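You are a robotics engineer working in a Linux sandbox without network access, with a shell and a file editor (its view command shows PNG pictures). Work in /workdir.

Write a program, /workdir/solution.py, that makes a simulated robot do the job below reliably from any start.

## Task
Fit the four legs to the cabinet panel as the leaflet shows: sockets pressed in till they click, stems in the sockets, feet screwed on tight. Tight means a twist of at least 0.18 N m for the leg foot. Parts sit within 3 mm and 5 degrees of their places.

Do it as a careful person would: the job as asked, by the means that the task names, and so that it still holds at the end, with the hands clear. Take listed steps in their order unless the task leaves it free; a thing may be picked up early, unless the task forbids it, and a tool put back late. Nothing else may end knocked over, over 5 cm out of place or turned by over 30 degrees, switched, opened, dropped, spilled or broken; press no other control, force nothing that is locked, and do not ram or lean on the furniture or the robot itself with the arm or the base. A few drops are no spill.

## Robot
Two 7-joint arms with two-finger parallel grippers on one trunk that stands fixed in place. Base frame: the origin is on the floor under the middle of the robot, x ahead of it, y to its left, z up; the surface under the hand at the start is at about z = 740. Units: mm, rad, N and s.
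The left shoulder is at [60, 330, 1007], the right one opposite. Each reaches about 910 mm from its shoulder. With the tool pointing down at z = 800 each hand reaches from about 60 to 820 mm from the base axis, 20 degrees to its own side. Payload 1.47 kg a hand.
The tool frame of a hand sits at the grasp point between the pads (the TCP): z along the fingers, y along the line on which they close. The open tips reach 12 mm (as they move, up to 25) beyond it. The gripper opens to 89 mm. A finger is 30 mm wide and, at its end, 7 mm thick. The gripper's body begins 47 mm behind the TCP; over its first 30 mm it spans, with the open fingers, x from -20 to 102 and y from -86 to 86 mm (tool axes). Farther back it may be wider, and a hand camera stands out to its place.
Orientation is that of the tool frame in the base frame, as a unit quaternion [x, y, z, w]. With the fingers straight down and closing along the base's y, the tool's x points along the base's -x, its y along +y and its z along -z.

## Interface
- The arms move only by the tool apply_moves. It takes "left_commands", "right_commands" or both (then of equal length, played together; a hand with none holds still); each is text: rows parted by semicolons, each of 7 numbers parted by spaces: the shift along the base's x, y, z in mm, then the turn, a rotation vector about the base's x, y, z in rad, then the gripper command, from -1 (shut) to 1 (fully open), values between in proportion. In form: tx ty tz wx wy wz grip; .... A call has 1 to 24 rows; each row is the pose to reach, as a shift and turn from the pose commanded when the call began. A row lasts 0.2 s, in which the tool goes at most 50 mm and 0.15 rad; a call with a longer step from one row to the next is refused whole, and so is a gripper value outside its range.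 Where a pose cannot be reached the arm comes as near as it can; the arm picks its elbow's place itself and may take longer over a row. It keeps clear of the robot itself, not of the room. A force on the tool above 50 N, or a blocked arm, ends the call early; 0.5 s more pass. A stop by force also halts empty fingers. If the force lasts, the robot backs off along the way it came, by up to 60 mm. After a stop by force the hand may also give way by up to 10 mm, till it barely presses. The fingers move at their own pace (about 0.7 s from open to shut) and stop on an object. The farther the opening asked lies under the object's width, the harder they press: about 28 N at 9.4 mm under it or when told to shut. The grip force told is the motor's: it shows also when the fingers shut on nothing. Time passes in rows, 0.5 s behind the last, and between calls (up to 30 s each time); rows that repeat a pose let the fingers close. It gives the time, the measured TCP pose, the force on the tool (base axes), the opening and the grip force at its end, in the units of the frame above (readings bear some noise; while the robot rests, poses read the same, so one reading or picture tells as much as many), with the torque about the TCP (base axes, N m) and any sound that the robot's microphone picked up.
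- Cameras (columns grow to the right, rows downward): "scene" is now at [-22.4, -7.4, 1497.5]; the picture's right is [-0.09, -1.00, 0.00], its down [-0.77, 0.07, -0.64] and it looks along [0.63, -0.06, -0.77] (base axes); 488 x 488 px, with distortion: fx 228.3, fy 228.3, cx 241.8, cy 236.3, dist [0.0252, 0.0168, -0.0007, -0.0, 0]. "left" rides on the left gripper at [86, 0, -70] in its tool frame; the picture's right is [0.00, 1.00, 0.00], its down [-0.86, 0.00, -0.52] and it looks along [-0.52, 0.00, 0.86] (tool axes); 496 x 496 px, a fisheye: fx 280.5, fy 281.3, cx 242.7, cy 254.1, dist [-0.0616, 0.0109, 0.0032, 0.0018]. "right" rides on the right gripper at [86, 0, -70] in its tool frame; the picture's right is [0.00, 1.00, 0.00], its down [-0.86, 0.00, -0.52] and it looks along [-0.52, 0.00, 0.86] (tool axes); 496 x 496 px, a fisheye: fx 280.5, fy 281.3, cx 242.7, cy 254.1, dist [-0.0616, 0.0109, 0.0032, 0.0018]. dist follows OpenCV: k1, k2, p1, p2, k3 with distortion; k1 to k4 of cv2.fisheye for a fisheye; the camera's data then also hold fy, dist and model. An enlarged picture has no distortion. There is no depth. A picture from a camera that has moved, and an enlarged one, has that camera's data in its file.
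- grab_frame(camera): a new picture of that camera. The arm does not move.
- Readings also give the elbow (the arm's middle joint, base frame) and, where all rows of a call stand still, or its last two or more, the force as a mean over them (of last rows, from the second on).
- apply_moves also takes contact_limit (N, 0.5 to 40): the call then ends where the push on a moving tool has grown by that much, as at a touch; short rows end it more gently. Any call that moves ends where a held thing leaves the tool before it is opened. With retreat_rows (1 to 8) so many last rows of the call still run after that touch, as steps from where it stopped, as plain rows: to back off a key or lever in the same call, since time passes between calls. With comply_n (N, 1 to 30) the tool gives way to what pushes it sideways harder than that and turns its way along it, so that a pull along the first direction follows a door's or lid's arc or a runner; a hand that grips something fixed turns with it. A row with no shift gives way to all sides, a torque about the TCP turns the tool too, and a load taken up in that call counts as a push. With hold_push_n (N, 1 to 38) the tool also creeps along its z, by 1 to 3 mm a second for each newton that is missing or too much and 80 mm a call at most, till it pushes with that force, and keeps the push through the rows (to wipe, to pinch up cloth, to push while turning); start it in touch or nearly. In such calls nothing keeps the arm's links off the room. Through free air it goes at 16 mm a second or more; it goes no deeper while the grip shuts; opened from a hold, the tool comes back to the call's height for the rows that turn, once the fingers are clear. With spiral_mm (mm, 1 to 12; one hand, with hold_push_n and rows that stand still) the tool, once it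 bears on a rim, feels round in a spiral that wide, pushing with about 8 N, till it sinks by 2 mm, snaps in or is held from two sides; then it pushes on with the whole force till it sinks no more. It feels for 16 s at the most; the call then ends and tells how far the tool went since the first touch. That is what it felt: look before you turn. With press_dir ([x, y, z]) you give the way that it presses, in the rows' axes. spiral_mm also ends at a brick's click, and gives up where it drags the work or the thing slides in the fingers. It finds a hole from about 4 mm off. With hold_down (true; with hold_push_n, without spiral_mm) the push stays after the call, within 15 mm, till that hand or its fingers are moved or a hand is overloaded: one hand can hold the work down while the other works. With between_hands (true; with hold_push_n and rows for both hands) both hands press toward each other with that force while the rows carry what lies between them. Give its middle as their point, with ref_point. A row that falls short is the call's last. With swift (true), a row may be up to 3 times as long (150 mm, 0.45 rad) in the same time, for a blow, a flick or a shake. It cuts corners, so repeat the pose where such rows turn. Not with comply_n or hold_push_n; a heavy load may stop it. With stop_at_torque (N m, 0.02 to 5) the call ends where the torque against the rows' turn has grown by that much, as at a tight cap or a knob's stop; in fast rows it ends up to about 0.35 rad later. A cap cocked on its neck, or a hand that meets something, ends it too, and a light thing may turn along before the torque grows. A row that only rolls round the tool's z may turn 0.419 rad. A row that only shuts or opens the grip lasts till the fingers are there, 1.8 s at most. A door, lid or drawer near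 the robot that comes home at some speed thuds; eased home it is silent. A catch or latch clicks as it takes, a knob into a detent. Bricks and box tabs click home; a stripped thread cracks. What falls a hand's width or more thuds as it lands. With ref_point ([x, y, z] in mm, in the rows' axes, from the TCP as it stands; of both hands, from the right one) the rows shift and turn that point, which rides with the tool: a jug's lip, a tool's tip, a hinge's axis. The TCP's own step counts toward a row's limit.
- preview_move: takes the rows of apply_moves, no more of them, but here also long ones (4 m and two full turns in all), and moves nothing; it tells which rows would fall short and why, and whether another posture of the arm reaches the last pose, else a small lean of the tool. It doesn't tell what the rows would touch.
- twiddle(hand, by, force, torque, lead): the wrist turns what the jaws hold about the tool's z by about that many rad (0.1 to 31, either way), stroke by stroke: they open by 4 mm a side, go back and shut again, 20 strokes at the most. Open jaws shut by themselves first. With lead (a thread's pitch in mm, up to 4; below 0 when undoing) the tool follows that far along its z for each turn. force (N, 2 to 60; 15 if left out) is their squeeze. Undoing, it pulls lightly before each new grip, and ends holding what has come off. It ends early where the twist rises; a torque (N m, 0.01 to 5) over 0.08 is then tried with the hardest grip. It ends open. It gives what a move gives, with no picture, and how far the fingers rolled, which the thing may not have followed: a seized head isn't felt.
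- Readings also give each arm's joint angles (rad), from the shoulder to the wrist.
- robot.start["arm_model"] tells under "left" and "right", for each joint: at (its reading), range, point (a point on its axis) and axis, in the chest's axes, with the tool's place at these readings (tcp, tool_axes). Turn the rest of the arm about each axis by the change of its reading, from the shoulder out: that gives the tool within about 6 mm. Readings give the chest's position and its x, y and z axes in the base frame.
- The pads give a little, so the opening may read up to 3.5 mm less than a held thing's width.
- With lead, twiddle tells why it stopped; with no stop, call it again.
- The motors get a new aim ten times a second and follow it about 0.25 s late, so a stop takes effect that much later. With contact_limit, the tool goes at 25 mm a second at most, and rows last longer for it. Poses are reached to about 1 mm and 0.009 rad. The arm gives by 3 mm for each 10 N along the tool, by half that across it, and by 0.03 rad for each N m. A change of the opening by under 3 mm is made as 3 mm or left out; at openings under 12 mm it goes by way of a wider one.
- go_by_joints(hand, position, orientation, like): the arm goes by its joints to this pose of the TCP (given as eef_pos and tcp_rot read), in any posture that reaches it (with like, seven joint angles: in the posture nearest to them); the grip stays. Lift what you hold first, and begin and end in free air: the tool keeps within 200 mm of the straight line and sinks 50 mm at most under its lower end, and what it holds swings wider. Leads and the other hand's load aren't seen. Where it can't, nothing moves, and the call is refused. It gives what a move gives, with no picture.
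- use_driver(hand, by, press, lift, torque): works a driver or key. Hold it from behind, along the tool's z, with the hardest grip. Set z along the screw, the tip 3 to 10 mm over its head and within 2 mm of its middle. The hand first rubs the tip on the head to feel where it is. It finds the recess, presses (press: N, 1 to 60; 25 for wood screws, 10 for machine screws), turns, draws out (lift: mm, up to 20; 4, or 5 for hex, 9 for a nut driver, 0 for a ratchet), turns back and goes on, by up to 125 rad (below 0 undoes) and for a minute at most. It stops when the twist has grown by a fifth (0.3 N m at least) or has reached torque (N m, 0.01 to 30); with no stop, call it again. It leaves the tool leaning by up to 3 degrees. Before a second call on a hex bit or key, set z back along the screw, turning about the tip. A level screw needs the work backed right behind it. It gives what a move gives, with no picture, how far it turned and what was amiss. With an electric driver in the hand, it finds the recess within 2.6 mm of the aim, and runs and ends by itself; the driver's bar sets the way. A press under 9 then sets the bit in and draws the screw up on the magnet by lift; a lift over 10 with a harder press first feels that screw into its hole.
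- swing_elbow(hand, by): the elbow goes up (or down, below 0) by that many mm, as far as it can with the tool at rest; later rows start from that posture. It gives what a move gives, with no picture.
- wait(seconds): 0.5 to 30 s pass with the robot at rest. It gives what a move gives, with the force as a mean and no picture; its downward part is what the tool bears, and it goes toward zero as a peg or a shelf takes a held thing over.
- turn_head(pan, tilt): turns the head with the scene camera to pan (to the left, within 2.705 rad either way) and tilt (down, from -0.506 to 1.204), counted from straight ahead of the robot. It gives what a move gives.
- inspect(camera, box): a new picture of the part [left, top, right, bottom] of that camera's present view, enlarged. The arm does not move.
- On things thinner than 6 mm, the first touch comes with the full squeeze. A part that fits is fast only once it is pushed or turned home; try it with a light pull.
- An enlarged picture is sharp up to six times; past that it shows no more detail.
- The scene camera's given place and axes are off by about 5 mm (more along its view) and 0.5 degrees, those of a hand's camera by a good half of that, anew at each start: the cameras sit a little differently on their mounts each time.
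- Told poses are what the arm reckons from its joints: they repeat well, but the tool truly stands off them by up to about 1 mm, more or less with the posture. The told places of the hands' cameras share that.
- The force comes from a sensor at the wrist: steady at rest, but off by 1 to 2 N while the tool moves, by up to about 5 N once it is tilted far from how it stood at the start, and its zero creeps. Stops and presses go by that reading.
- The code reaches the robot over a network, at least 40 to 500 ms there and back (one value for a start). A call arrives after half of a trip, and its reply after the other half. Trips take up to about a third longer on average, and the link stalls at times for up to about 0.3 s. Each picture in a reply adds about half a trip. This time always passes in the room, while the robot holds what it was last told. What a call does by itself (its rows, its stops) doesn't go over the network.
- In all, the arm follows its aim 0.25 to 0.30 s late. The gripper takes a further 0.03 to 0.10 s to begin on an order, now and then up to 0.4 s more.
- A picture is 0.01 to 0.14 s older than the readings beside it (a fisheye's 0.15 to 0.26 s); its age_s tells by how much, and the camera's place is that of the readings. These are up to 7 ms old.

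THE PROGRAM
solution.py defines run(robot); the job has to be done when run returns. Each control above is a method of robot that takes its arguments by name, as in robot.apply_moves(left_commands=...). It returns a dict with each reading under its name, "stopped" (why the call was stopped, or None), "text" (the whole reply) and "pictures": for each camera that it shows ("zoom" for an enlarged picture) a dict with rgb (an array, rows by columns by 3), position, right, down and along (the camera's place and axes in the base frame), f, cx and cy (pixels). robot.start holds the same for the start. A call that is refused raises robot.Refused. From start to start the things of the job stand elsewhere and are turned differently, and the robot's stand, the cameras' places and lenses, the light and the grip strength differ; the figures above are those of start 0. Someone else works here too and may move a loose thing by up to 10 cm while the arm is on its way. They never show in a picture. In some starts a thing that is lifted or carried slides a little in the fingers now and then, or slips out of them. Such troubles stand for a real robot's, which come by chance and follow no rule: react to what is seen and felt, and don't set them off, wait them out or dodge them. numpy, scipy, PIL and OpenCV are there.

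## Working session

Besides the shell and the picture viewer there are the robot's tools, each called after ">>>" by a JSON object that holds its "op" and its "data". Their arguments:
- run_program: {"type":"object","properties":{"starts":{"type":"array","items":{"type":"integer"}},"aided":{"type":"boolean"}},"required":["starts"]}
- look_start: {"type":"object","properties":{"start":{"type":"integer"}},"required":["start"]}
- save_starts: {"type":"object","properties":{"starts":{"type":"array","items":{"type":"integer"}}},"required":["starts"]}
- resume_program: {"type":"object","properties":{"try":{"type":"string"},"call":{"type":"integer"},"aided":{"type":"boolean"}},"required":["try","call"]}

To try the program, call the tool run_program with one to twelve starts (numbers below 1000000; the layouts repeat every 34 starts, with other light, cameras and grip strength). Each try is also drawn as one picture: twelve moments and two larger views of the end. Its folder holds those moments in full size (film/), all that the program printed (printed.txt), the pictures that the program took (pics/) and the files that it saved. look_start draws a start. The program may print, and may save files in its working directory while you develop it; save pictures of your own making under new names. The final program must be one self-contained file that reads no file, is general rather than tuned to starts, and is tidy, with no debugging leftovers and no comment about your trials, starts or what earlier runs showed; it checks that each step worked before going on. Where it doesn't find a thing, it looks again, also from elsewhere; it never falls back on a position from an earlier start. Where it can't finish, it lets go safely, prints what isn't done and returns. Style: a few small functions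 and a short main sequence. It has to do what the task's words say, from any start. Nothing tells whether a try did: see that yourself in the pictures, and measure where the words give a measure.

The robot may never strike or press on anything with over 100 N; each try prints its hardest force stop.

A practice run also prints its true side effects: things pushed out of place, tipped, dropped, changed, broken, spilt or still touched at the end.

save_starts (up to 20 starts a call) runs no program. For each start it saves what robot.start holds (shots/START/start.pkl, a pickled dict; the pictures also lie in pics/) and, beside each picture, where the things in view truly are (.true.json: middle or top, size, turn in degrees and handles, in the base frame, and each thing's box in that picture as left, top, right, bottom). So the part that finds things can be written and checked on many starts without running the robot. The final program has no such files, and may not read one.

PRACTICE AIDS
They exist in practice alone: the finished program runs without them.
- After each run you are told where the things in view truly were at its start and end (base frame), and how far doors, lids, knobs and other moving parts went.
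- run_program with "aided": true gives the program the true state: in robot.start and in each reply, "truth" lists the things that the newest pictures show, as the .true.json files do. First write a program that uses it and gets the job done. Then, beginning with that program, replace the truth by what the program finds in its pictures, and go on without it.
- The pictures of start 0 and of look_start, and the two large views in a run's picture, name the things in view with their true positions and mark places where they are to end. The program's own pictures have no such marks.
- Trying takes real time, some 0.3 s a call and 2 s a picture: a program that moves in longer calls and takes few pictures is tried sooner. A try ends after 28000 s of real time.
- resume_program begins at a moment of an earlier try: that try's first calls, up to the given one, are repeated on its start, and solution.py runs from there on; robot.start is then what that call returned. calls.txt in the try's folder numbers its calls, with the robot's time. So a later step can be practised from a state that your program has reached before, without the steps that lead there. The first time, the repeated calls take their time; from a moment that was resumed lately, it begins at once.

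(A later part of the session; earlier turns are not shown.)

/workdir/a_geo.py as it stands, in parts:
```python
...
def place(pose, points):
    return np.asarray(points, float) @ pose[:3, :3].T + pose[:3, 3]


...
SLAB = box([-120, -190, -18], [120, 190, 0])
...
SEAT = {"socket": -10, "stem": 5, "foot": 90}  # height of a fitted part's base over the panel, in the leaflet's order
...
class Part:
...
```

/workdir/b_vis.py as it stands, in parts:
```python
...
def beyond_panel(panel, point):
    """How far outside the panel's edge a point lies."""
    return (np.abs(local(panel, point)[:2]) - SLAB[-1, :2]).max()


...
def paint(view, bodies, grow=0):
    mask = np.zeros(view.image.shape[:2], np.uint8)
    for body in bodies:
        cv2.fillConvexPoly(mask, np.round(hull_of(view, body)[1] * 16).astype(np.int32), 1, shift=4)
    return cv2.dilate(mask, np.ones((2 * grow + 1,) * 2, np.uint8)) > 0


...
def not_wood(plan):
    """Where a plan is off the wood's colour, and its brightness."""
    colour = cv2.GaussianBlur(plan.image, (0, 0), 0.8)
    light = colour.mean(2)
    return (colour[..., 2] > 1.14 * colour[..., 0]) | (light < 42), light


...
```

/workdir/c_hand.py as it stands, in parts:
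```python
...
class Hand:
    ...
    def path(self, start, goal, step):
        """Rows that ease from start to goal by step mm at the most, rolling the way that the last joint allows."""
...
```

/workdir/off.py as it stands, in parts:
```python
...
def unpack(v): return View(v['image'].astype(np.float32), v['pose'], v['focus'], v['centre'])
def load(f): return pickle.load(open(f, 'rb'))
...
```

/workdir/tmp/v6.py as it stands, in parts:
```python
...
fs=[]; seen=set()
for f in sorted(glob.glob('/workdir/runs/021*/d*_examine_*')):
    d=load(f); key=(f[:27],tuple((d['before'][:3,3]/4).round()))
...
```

View /workdir/tmp/m.png

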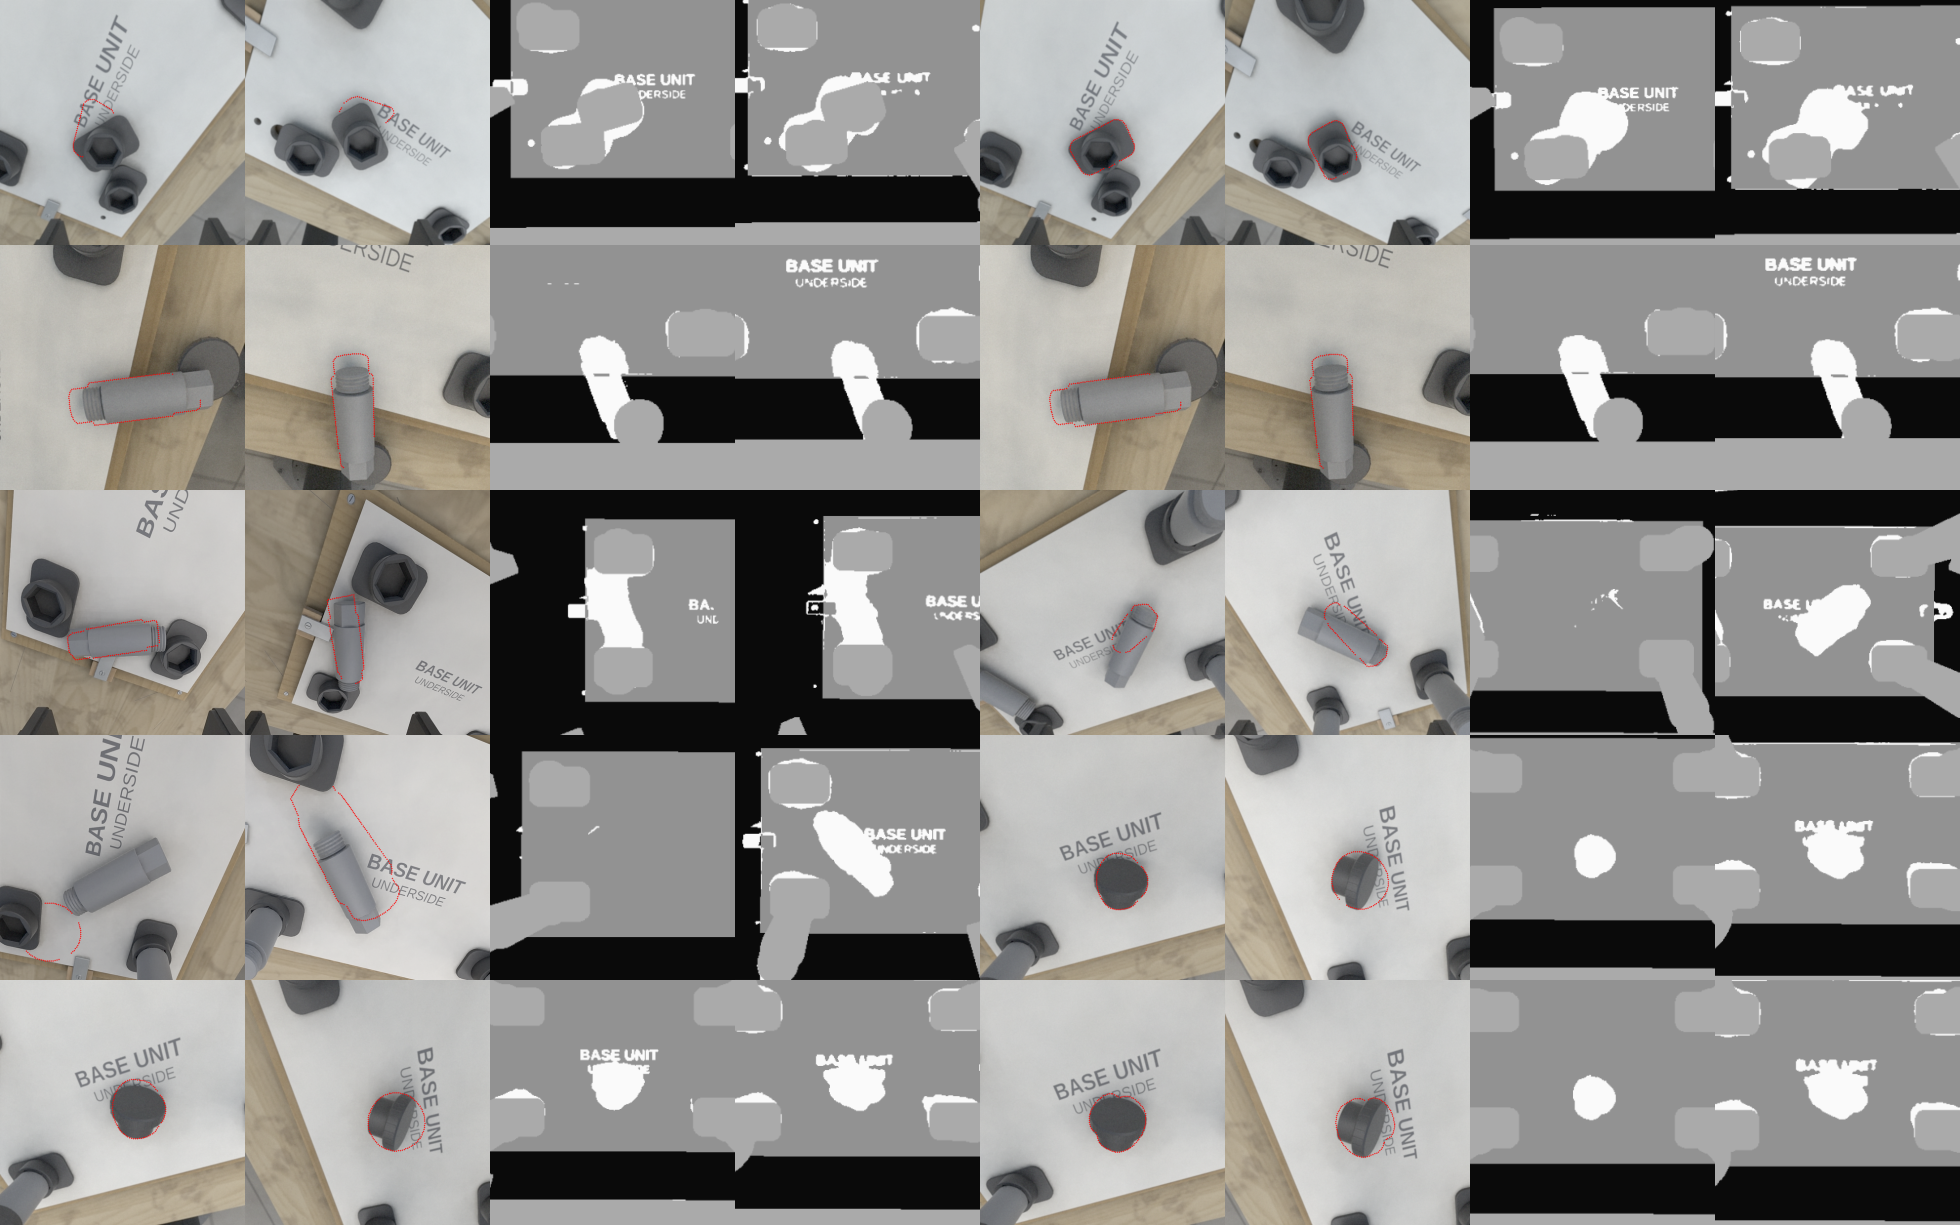

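```bash
cd /workdir && cat > tmp/v7.py <<'E'
import sys; sys.path.insert(0,'/workdir')
from off import *
def stats(plan,panel,parts):
    foreign,light=not_wood(plan); white=cv2.morphologyEx(light, cv2.MORPH_CLOSE, np.ones((75, 75), np.uint8))
    pale=cv2.erode(paint(plan,[place(panel,SLAB)]).astype(np.uint8),np.ones((9,9),np.uint8))>0
    allm=paint(plan,[b for p in parts for b in p.bodies],3)
    out={}
    for k in SEAT:
        m=np.zeros_like(pale)
        for p in parts:
            if p.kind==k: m|=paint(plan,p.bodies)
        for p in parts:
            if list(SEAT).index(p.kind)>list(SEAT).index(k): m&=~paint(plan,p.bodies,2)
        m=(cv2.erode(m.astype(np.uint8),np.ones((5,5),np.uint8))>0)&pale
        if m.sum()>200: out[k]=np.percentile((light/white)[m],[50,90,98]).round(2)
    near=(cv2.dilate(allm.astype(np.uint8),np.ones((11,11),np.uint8))>0)&~allm&pale
    if near.sum()>100: out['near']=np.percentile((light/white)[near],[3,10,50]).round(2)
    return ' '.join(f'{k}:{np.array2string(v,precision=2)}' for k,v in out.items())
for r in sorted(glob.glob('/workdir/runs/021*')):
    for pat,key in (('d*_survey.pkl','view'),('d*_examine_*','plan')):
        fs=[f for f in sorted(glob.glob(r+'/'+pat)) if key=='view' or beyond_panel(load(f)['panel'],load(f)['seen'][:3,3])<60]
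        if not fs: continue
        d=load(fs[-1]); parts=[Part(k,p) for k,p,s in d['loose']]+[Part(k,p) for leg in d['legs'] for k,p in leg.items()]
        print(r[18:],key,stats(unpack(d[key]),d['panel'],parts))
E
python3 tmp/v7.py
```

```text
start0 view socket:[0.23 0.25 0.26] stem:[0.42 0.48 0.51] foot:[0.3  0.31 0.32] near:[0.79 0.87 0.96]
start0 plan socket:[1. 1. 1.] near:[0.79 0.88 0.98]
start12 view socket:[0.23 0.26 0.3 ] stem:[0.44 0.53 0.62] foot:[0.31 0.32 0.34] near:[0.77 0.85 0.94]
start12 plan socket:[0.48 1.   1.  ] stem:[0.56 1.   1.  ] near:[0.79 0.86 1.  ]
start13 view socket:[0.25 0.27 0.29] stem:[0.38 0.45 0.55] foot:[0.29 0.3  0.3 ] near:[0.73 0.81 0.95]
start13 plan socket:[0.27 0.43 0.55] stem:[0.37 0.53 0.57] near:[0.17 0.3  0.9 ]
start14 view socket:[0.24 0.35 0.51] stem:[0.44 0.6  0.63] near:[0.76 0.82 0.91]
start15 view socket:[0.2  0.25 0.39] near:[0.3  0.69 0.92]
start15 plan socket:[0.26 0.35 0.45] near:[0.27 0.31 0.88]
start17 view socket:[0.2  0.24 0.28] stem:[0.51 0.62 0.96] near:[0.78 0.83 0.94]
start17 plan socket:[0.25 1.   1.  ] stem:[0.47 0.51 0.55] near:[0.78 0.84 0.92]
start2 view socket:[0.21 0.24 0.26] stem:[0.44 0.51 0.54] foot:[0.27 0.35 0.56] near:[0.65 0.83 0.93]
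start2 plan socket:[0.24 0.37 0.48] stem:[0.45 0.6  0.71] foot:[0.61 0.64 0.65] near:[0.72 0.79 0.93]
start3 view socket:[0.2  0.29 0.96] near:[0.79 0.85 0.95]
start3 plan socket:[0.27 0.51 0.76] near:[0.13 0.21 0.91]
start4 view socket:[0.24 0.27 0.29] stem:[0.43 0.56 0.66] foot:[0.24 0.34 0.48] near:[0.7  0.79 0.94]
start4 plan socket:[0.24 1.   1.  ] stem:[0.6 1.  1. ] foot:[0.22 0.39 0.47] near:[0.62 0.7  0.93]
start6 view socket:[0.19 0.25 0.28] near:[0.73 0.8  0.94]
start6 plan near:[1. 1. 1.]
start7 view socket:[0.23 0.25 0.28] stem:[0.43 0.53 0.63] foot:[0.31 0.31 0.32] near:[0.81 0.87 0.95]
start7 plan socket:[0.22 0.32 0.48] near:[0.74 0.81 0.92]
start8 view socket:[0.19 0.25 0.28] near:[0.74 0.79 0.93]
start8 plan socket:[0.21 0.26 0.3 ] near:[0.73 0.81 0.96]
```

```bash
cd /workdir && grep -B8 "has slid" runs/021_start0/log.txt runs/021_start13/log.txt -h | cut -c1-200; grep -h "slid? " runs/021*/log.txt | cut -c1-170; grep -h -B3 -A2 "REFUSED" runs/021_start6/log.txt runs/021_start12/log.txt | cut -c1-200; grep -i "refus" runs/021_start6/calls.txt | cut -c1-400
```

```text
[529 948s] EXAMINE 67 foot [ 535.  -380.9  754.3] moved [-0.1  0.7 -0.7] tilt 180 -> 178.8 share 0.99 err [ 0.   1.1 -0.7] true tilt 180
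[529 948s] MOVE right foot [ 476.8 -354.6  755.2] fit
[532 955s]    loose 68 foot [ 476.6 -354.5  755.2] moved [-0.2  0.1 -0. ] tilt 3.1 share 0.90 err [-0.4  1.5  0.2] true tilt 0
[532 955s]    grip lean 3 slope -1 pitch 0 roll 0.9 gap 52/74 slack 305 bite 18
[534 960s]   . play 7 {'contact_limit': 8} r [476.7, -354.7, 768.5] ypr [120.6  -2.8  -1.6] roll 0.90 F [1.0, -0.1, 0.0] M [0.01, 0.14, 0.02] gap 73.8 0.2 
[536 963s]   . gripped r [476.5, -355.9, 767.9] ypr [120.5  -2.5  -1.2] roll 0.91 F [0.8, -0.3, 0.1] M [0.02, 0.13, 0.02] gap 51.4 27.9 
[539 970s]    held 69 foot [ 541.9 -188.8  938.7] moved [ 1.4 -0.4 -1.3] tilt 0.3 share 0.71 err [-1.1  0.2 -1.3] true tilt 3
[539 970s]    slid? 70 foot [ 542.6 -188.1  940.2] moved [2.1 0.4 0.1] tilt 3.9 share 0.94 err [-0.4  0.9  0.2] true tilt 3
[539 970s] TROUBLE the foot has slid in the fingers
--
[275 584s] SURVEY 37 loose 6 all 12  | truly astray: [('ste', [786.0, -316.0, 757.0], 90)]
[275 584s] MOVE right stem [ 615.5 -299.   790. ] fit
[279 593s]    loose 38 stem [ 614.9 -296.2  790. ] moved [-0.6  2.8  0. ] tilt 0.0 share 1.00 err [-1.1 -0.2  0. ] true tilt 0
[279 593s]    grip lean 0 slope -0 pitch -0 roll 0.1 gap 34/56 slack 166 bite 19
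[281 600s]   . play 7 {'contact_limit': 8} r [615.3, -296.7, 810.3] ypr [177.4   0.1  -0.1] roll 0.11 F [0.7, -1.0, 0.3] M [0.15, 0.12, 0.02] gap 55.6 0.1 
[283 603s]   . gripped r [615.2, -296.3, 810.3] ypr [177.    0.2  -0. ] roll 0.12 F [0.7, -1.0, 0.4] M [0.12, 0.11, 0.02] gap 34.0 27.7 
[287 614s]    held 39 stem [539.1 138.7 896.7] moved [-0.  -1.7  1.4] tilt 0.4 share 0.37 err [ 3.1  1.7 23.7] true tilt 1
[287 614s]    slid? 40 stem [535.2 136.  873. ] moved [ -3.9  -4.4 -22.3] tilt 0.4 share 1.00 err [-0.8 -1.   0. ] true tilt 1
[287 614s] TROUBLE the stem has slid in the fingers
[239 441s]    slid? 28 stem [ 604.8 -445.8  801.1] moved [-9.3  2.  -4.6] tilt 10.7 share 0.32 err [ 5.8  3.2 14.1] true tilt 41
[539 970s]    slid? 70 foot [ 542.6 -188.1  940.2] moved [2.1 0.4 0.1] tilt 3.9 share 0.94 err [-0.4  0.9  0.2] true tilt 3
[283 534s]    slid? 35 stem [ 541.4 -188.8  895.4] moved [-0.2  0.4  0.7] tilt 0.2 share 0.88 err [-0.6  1.2  0.4] true tilt 0
[242 523s]    slid? 31 stem [ 539.8 -139.9  895. ] moved [-0.2 -0.6  0.1] tilt 0.3 share 0.85 err [-1.2 -0.9  0. ] true tilt 1
[266 572s]    slid? 36 stem [ 614.5 -298.5  803.8] moved [ 0.1  0.9 -6.6] tilt 4.2 share 0.65 err [ 0.5  1.5 13.8] true tilt 0
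[287 614s]    slid? 40 stem [535.2 136.  873. ] moved [ -3.9  -4.4 -22.3] tilt 0.4 share 1.00 err [-0.8 -1.   0. ] true tilt 1
[328 698s]    slid? 49 stem [ 615.1 -319.1  809.2] moved [-0.2  1.1 -0.2] tilt 24.9 share 0.98 err [0.1 0.9 0.2] true tilt 25
[146 288s]    slid? 16 socket [614.6  10.9 787.1] moved [ -0.3   0.9 -20.3] tilt 1.0 share 1.00 err [-0.4  0.9 -0.9] true tilt 0
[365 700s]    slid? 47 stem [ 613.7 -109.6  842.2] moved [-0.8  0.4  2. ] tilt 3.5 share 0.72 err [-0.3 -0.6  2.2] true tilt 175
[441 840s]    slid? 58 stem [539.2  89.8 895. ] moved [-1.3 -0.4 -0.2] tilt 1.2 share 0.86 err [-0.8 -1.2  0. ] true tilt 1
[331 605s]    slid? 43 stem [556.4  37.9 841.2] moved [1.3 7.3 5.8] tilt 45.2 share 0.89 err [0.4 6.9 6.2] true tilt 134
[358 654s]    slid? 47 stem [615.1  50.1 839. ] moved [-0.5 -0.5 -0.5] tilt 5.1 share 0.98 err [ 0.1 -0.9  1. ] true tilt 5
[259 547s]    slid? 30 stem [614.4 -68.8 836.6] moved [ 0.1  1.2 -3. ] tilt 14.7 share 0.52 err [ 3.4 -6.8 16.6] true tilt 1
[332 695s]    slid? 43 stem [ 538.1 -190.   895.1] moved [-1.4 -0.5 -0.4] tilt 1.2 share 0.88 err [-1.9 -1.  -0.9] true tilt 1
[367 766s]    slid? 50 stem [539.7  91.1 895.3] moved [-0.1  0.5  0.4] tilt 0.3 share 0.90 err [-0.3  0.1  0.3] true tilt 0
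[112 200s]   . gripped r [688.2, -90.0, 810.7] ypr [-169.5   -4.3   -0.7] roll 0.17 F [0.0, 0.3, 0.5] M [-0.07, -0.01, 0.01] gap 38.4 28.1 
[113 202s] TEST DROP socket [688.7 -89.6 823.4] 6 9
[116 206s] TROUBLE test drop
[120 210s] REFUSED swing
[124 214s] SURVEY 10 loose 12 all 12 soc [690 -89 778] t0  | truly astray: [('soc', [614.0, 296.0, 757.0], 0), ('soc', [688.0, -89.0, 783.0], 7)]
[133 229s] EXAMINE 11 socket [687.9 -89.3 783. ] moved [-2.2  0.1  5.5] tilt 0 -> 6.1 share 0.88 err [-0.1 -0.3  0. ] true tilt 7
--
[45 100s]   . gripped r [483.2, 225.4, 781.2] ypr [-57.7   0.    0. ] roll -1.20 F [0.6, 0.2, 0.0] M [-0.04, 0.09, -0.01] gap 38.3 27.9 
[47 109s] TEST DROP socket [ 690.9 -188.   837.9] 37 37
[50 113s] TROUBLE test drop
[54 117s] REFUSED swing
[58 121s] SURVEY 3 loose 12 all 12 soc [ 682 -179  788] t0 1804/0.69 | truly astray: [('soc', [689.0, -181.0, 787.0], 0)]
[67 144s] EXAMINE 4 socket [ 688.9 -179.   787.5] moved [ 7.1 -0.1 -0. ] tilt 0 -> 0.9 share 0.98 err [-0.1  2.   0.5] true tilt 0
```

```bash
cd /workdir && grep -h "started" runs/021*/log.txt | awk '{print $4}' | sort -n | tr '\n' ' '; echo; grep -h "hold_push_n': \(18\|28\|38\|20\|34\)" runs/021*/log.txt | sed -E "s/.*hold_push_n': ([0-9]+).*gap [0-9.]+ [0-9.]+(.*)/\1 \2/" | sort | uniq -c; grep -h "spiral" runs/021*/log.txt | cut -c1-300; grep -h "home? " runs/021*/log.txt | sed -E 's/.*home\? [0-9]+ ([a-z]+).*moved \[ *[^ ]+ +[^ ]+ +([^ ]+) *\].*share ([0-9.]+).*/\1 \2 \3/' | sort -k1,1 -k2,2n | awk '{a[$1]=a[$1]" "$2"/"$3} END{for(k in a)print k,a[k]}'
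```

```text
0.04 0.15 0.22 0.27 0.32 0.35 0.36 0.38 0.39 0.4 0.42 0.43 0.43 0.51 0.53 0.57 0.59 0.66 0.73 0.77 0.8 0.82 0.84 0.86 0.93 1.09 1.27 1.39 4.71 4.88 4.88 5.02 5.04 5.11 5.12 5.13 5.15 5.18 5.22 5.23 5.24 5.35 5.37 5.44 5.52 5.58 5.62 5.64 5.68 5.7 5.73 5.77 5.79 5.84 5.94 5.95 5.96 6.73 6.77 6.79 6.82 6.82 6.84 6.96 6.96 7.0 7.11 7.15 7.16 7.34 7.39 12.25 12.36 12.4 12.44 12.46 12.48 12.73 12.77 12.77 12.84 12.91 12.93 12.94 13.25 13.44 13.55 
     35 18  
      8 18  ['heard: snap']
      7 28  
     28 28  ['heard: snap']
      1 38  ['heard: snap', 'stopped in row 15 (left hand): the arm was blocked']
      6 38  ['heard: snap']
socket  -0.6/0.99 -0.6/0.99 -0.5/0.99 -0.5/1.00 -0.5/1.00 -0.5/1.00 -0.4/0.99 -0.4/0.99 -0.4/1.00 -0.4/1.00 -0.3/0.99 -0.3/0.99 -0.3/1.00 -0.3/1.00 -0.3/1.00 -0.2/0.97 -0.2/0.99 -0.2/0.99 -0.2/0.99 -0.2/1.00 -0.1/0.94 -0.1/0.99 -0.1/0.99 -0.1/1.00 -0.1/1.00 -0.1/1.00 -0.1/1.00 -0./0.99 -0./0.99 -0./1.00 0./0.99 0./0.99 0./1.00 0./1.00 0./1.00 0.1/0.99 0.1/1.00 0.1/1.00 0.2/0.99 0.2/1.00 0.2/1.00 0.2/1.00 0.3/1.00
foot  0.4/0.96 0.5/1.00 0.6/1.00 0.7/0.98 0.7/0.98 0.8/0.96 0.8/0.96 0.8/0.98 0.8/0.98 0.9/0.99 1./0.95 1./0.99 1./0.99 1.1/0.98 1.1/0.99 1.3/0.99
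stem  0.2/0.91 0.2/0.91 0.2/0.94 0.3/0.87 0.3/0.89 0.3/0.92 0.4/0.92 0.4/0.94 0.5/0.86 0.5/0.91 0.5/0.92 0.5/0.92 0.5/0.94 0.5/0.96 0.6/0.88 0.6/0.90 0.6/0.92 0.6/0.95 0.6/0.98 0.6/0.98 0.7/0.92 0.7/0.93 0.7/0.94 0.9/0.92 1./0.89 1.1/0.90 1.2/0.87 1.5/0.81
```

```bash
cd /workdir && ls && wc -l a_geo.py b_vis.py c_hand.py d_job.py z_dev.py && cat a_geo.py
```

```text
a_geo.py
b_vis.py
body.py
c_hand.py
cal0.py
core.py
d_job.py
dat.py
dbg.py
det.py
dev.py
helpers.py
lay.py
lg.sh
lib0.py
mk.sh
mont.py
off.py
old
pics
runs
shots
solution.py
start0
t1.py
t2.py
t3.py
t4.py
t5.py
t6.py
t7.py
t8.py
tmp
vis.py
z_dev.py
  148 a_geo.py
  386 b_vis.py
  177 c_hand.py
  537 d_job.py
   70 z_dev.py
 1318 total
"""Fits four legs (socket, stem, screwed foot) to the cabinet panel. Units: mm, rad, N."""
from collections import namedtuple
from itertools import combinations, permutations, product

import cv2
import numpy as np
from scipy.optimize import least_squares
from scipy.spatial.distance import cdist
from scipy.spatial.transform import Rotation

TABLE = 740.0
PANEL = TABLE + 30.0
UP = np.array([0.0, 0.0, 1.0])


class Trouble(Exception):
    """A step did not work."""


# ---------------------------------------------------------------- geometry

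def turn(vector):
    return Rotation.from_rotvec(vector).as_matrix()


def about_z(angle):
    return turn(UP * angle)


def wrap(angle, period=2 * np.pi):
    return (angle + period / 2) % period - period / 2


def heading(vector):
    return np.arctan2(vector[1], vector[0])


def frame(position=(0, 0, 0), rotation=np.eye(3)):
    pose = np.eye(4)
    pose[:3, :3], pose[:3, 3] = rotation, position
    return pose


def place(pose, points):
    return np.asarray(points, float) @ pose[:3, :3].T + pose[:3, 3]


def local(pose, points):
    return (np.asarray(points, float) - pose[:3, 3]) @ pose[:3, :3]


def raised(pose, by):
    return frame(UP * by) @ pose


def tool_axes(yaw, pitch=0.0):
    """Fingers down and closing level; pitch swings the fingertips toward the camera's side."""
    return about_z(yaw) @ turn([0, pitch, 0]) @ np.diag([-1.0, 1.0, -1.0])


def box(low, high):
    return np.array(list(product(*zip(low, high))), float)


def bounds(points, margin=0.0):
    return box(points.min(0) - margin, points.max(0) + margin)


def distance_to(corners, points):
    """How far points lie outside a box."""
    over = np.abs(points - corners.mean(0)) - np.ptp(corners, axis=0) / 2
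    return np.linalg.norm(np.maximum(over, 0), axis=-1) + np.minimum(over.max(-1), 0)


def ring(radius, count=40, phase=0.0):
    angles = phase + np.arange(count) * 2 * np.pi / count
    return radius * np.c_[np.cos(angles), np.sin(angles)]


def prism(outline, *levels):
    return np.vstack([np.c_[outline, np.full(len(outline), z)] for z in levels])


def rounded(half_x, half_y, radius):
    corner = ring(radius, 32, np.pi / 32)
    return corner + np.sign(corner) * [half_x - radius, half_y - radius]


def filled(body):
    """Points in and on an upright prism."""
    low, high = body[:, 2].min(), body[:, 2].max()
    outline = body[body[:, 2] == low, :2]
    return prism(np.vstack([outline[::2], outline[::4] / 2]), *np.linspace(low, high, int((high - low) / 9) + 2))


# ---------------------------------------------------------------- the things of the job

# In the panel's frame: origin in the middle of its upper face, y along its length.
CORNERS = np.array([[x, y, 0.0] for x in (75, -75) for y in (140, -140)])
HOLES = np.array([corner + [0, y, 0] for corner in CORNERS for y in (0, -26, 26)])
SLAB = box([-120, -190, -18], [120, 190, 0])
FIXTURE = [SLAB, box([-140, -215, -30], [140, 215, -18]), box([-15, 170, -18], [15, 220, 8]), box([-15, -220, -18], [15, -170, 8])]
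FIXTURE_EDGES = np.vstack([np.linspace(a, b, 70) for solid in FIXTURE for a, b in combinations(solid[1::2], 2)])
BENCH = box([-212, -615, -30], [440, 615, -30])

# In each thing's own frame, origin at its base: convex bodies for its outline, and points to keep clear of.
SHAPES = {
    "socket": [np.vstack([prism(rounded(36, 23, 12), 11, 14.5), prism(rounded(35.5, 22.5, 11.5), 15)]),
               np.vstack([prism(ring(21), 15, 34.4), prism(ring(20.4), 35)]), prism(ring(9), 0, 11),
               prism(ring(3.5, 12) + [26, 0], 1, 11), prism(ring(3.5, 12) - [26, 0], 1, 11)],
    "stem": [prism(ring(16.15, 6, np.pi / 6), 0, 20.7), prism(ring(17), 20.7, 84.4),
             np.vstack([prism(ring(13.75), 84.4, 98.5), prism(ring(12.3), 100)])],
    "foot": [prism(ring(18.2), 0, 18.7), np.vstack([prism(ring(26.2), 18.7, 27.7), prism(ring(24.2), 30)])],
    "leaflet": [box([-210, -1, 0], [210, 1, 297])],
}
MOUTHS = {"socket": prism(ring(18.85, 6, np.pi / 6), 35), "foot": prism(ring(14.5), 0)}
CLOUDS = {kind: np.vstack([filled(body) for body in shape]) for kind, shape in SHAPES.items()}
CLOUDS["leaflet"] = prism(np.linspace([-210, 0], [210, 0], 36), *range(0, 298, 11))
HEIGHT = {kind: np.vstack(shape)[:, 2].max() for kind, shape in SHAPES.items()}
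SYMMETRY = {"socket": np.pi, "stem": np.pi / 3, "foot": 1e-6}
SEAT = {"socket": -10, "stem": 5, "foot": 90}  # height of a fitted part's base over the panel, in the leaflet's order
DEPTH = {"socket": 10, "stem": 20, "foot": 15}  # how far a part goes in


class Part:
    def __init__(self, kind, pose):
        self.kind, self.pose = kind, pose
        self.sure = False  # whether its pose is known well enough to plan a grip

    @classmethod
    def about(cls, kind, middle, axes):
        return cls(kind, frame(middle - axes[:, 2] * HEIGHT[kind] / 2, axes))

    @property
    def bodies(self):
        return [place(self.pose, body) for body in SHAPES[self.kind]]

    @property
    def points(self):
        return place(self.pose, CLOUDS[self.kind])

    @property
    def middle(self):
        return place(self.pose, UP * HEIGHT[self.kind] / 2)

    @property
    def upright(self):
        return self.pose[2, 2] > 0.995
```

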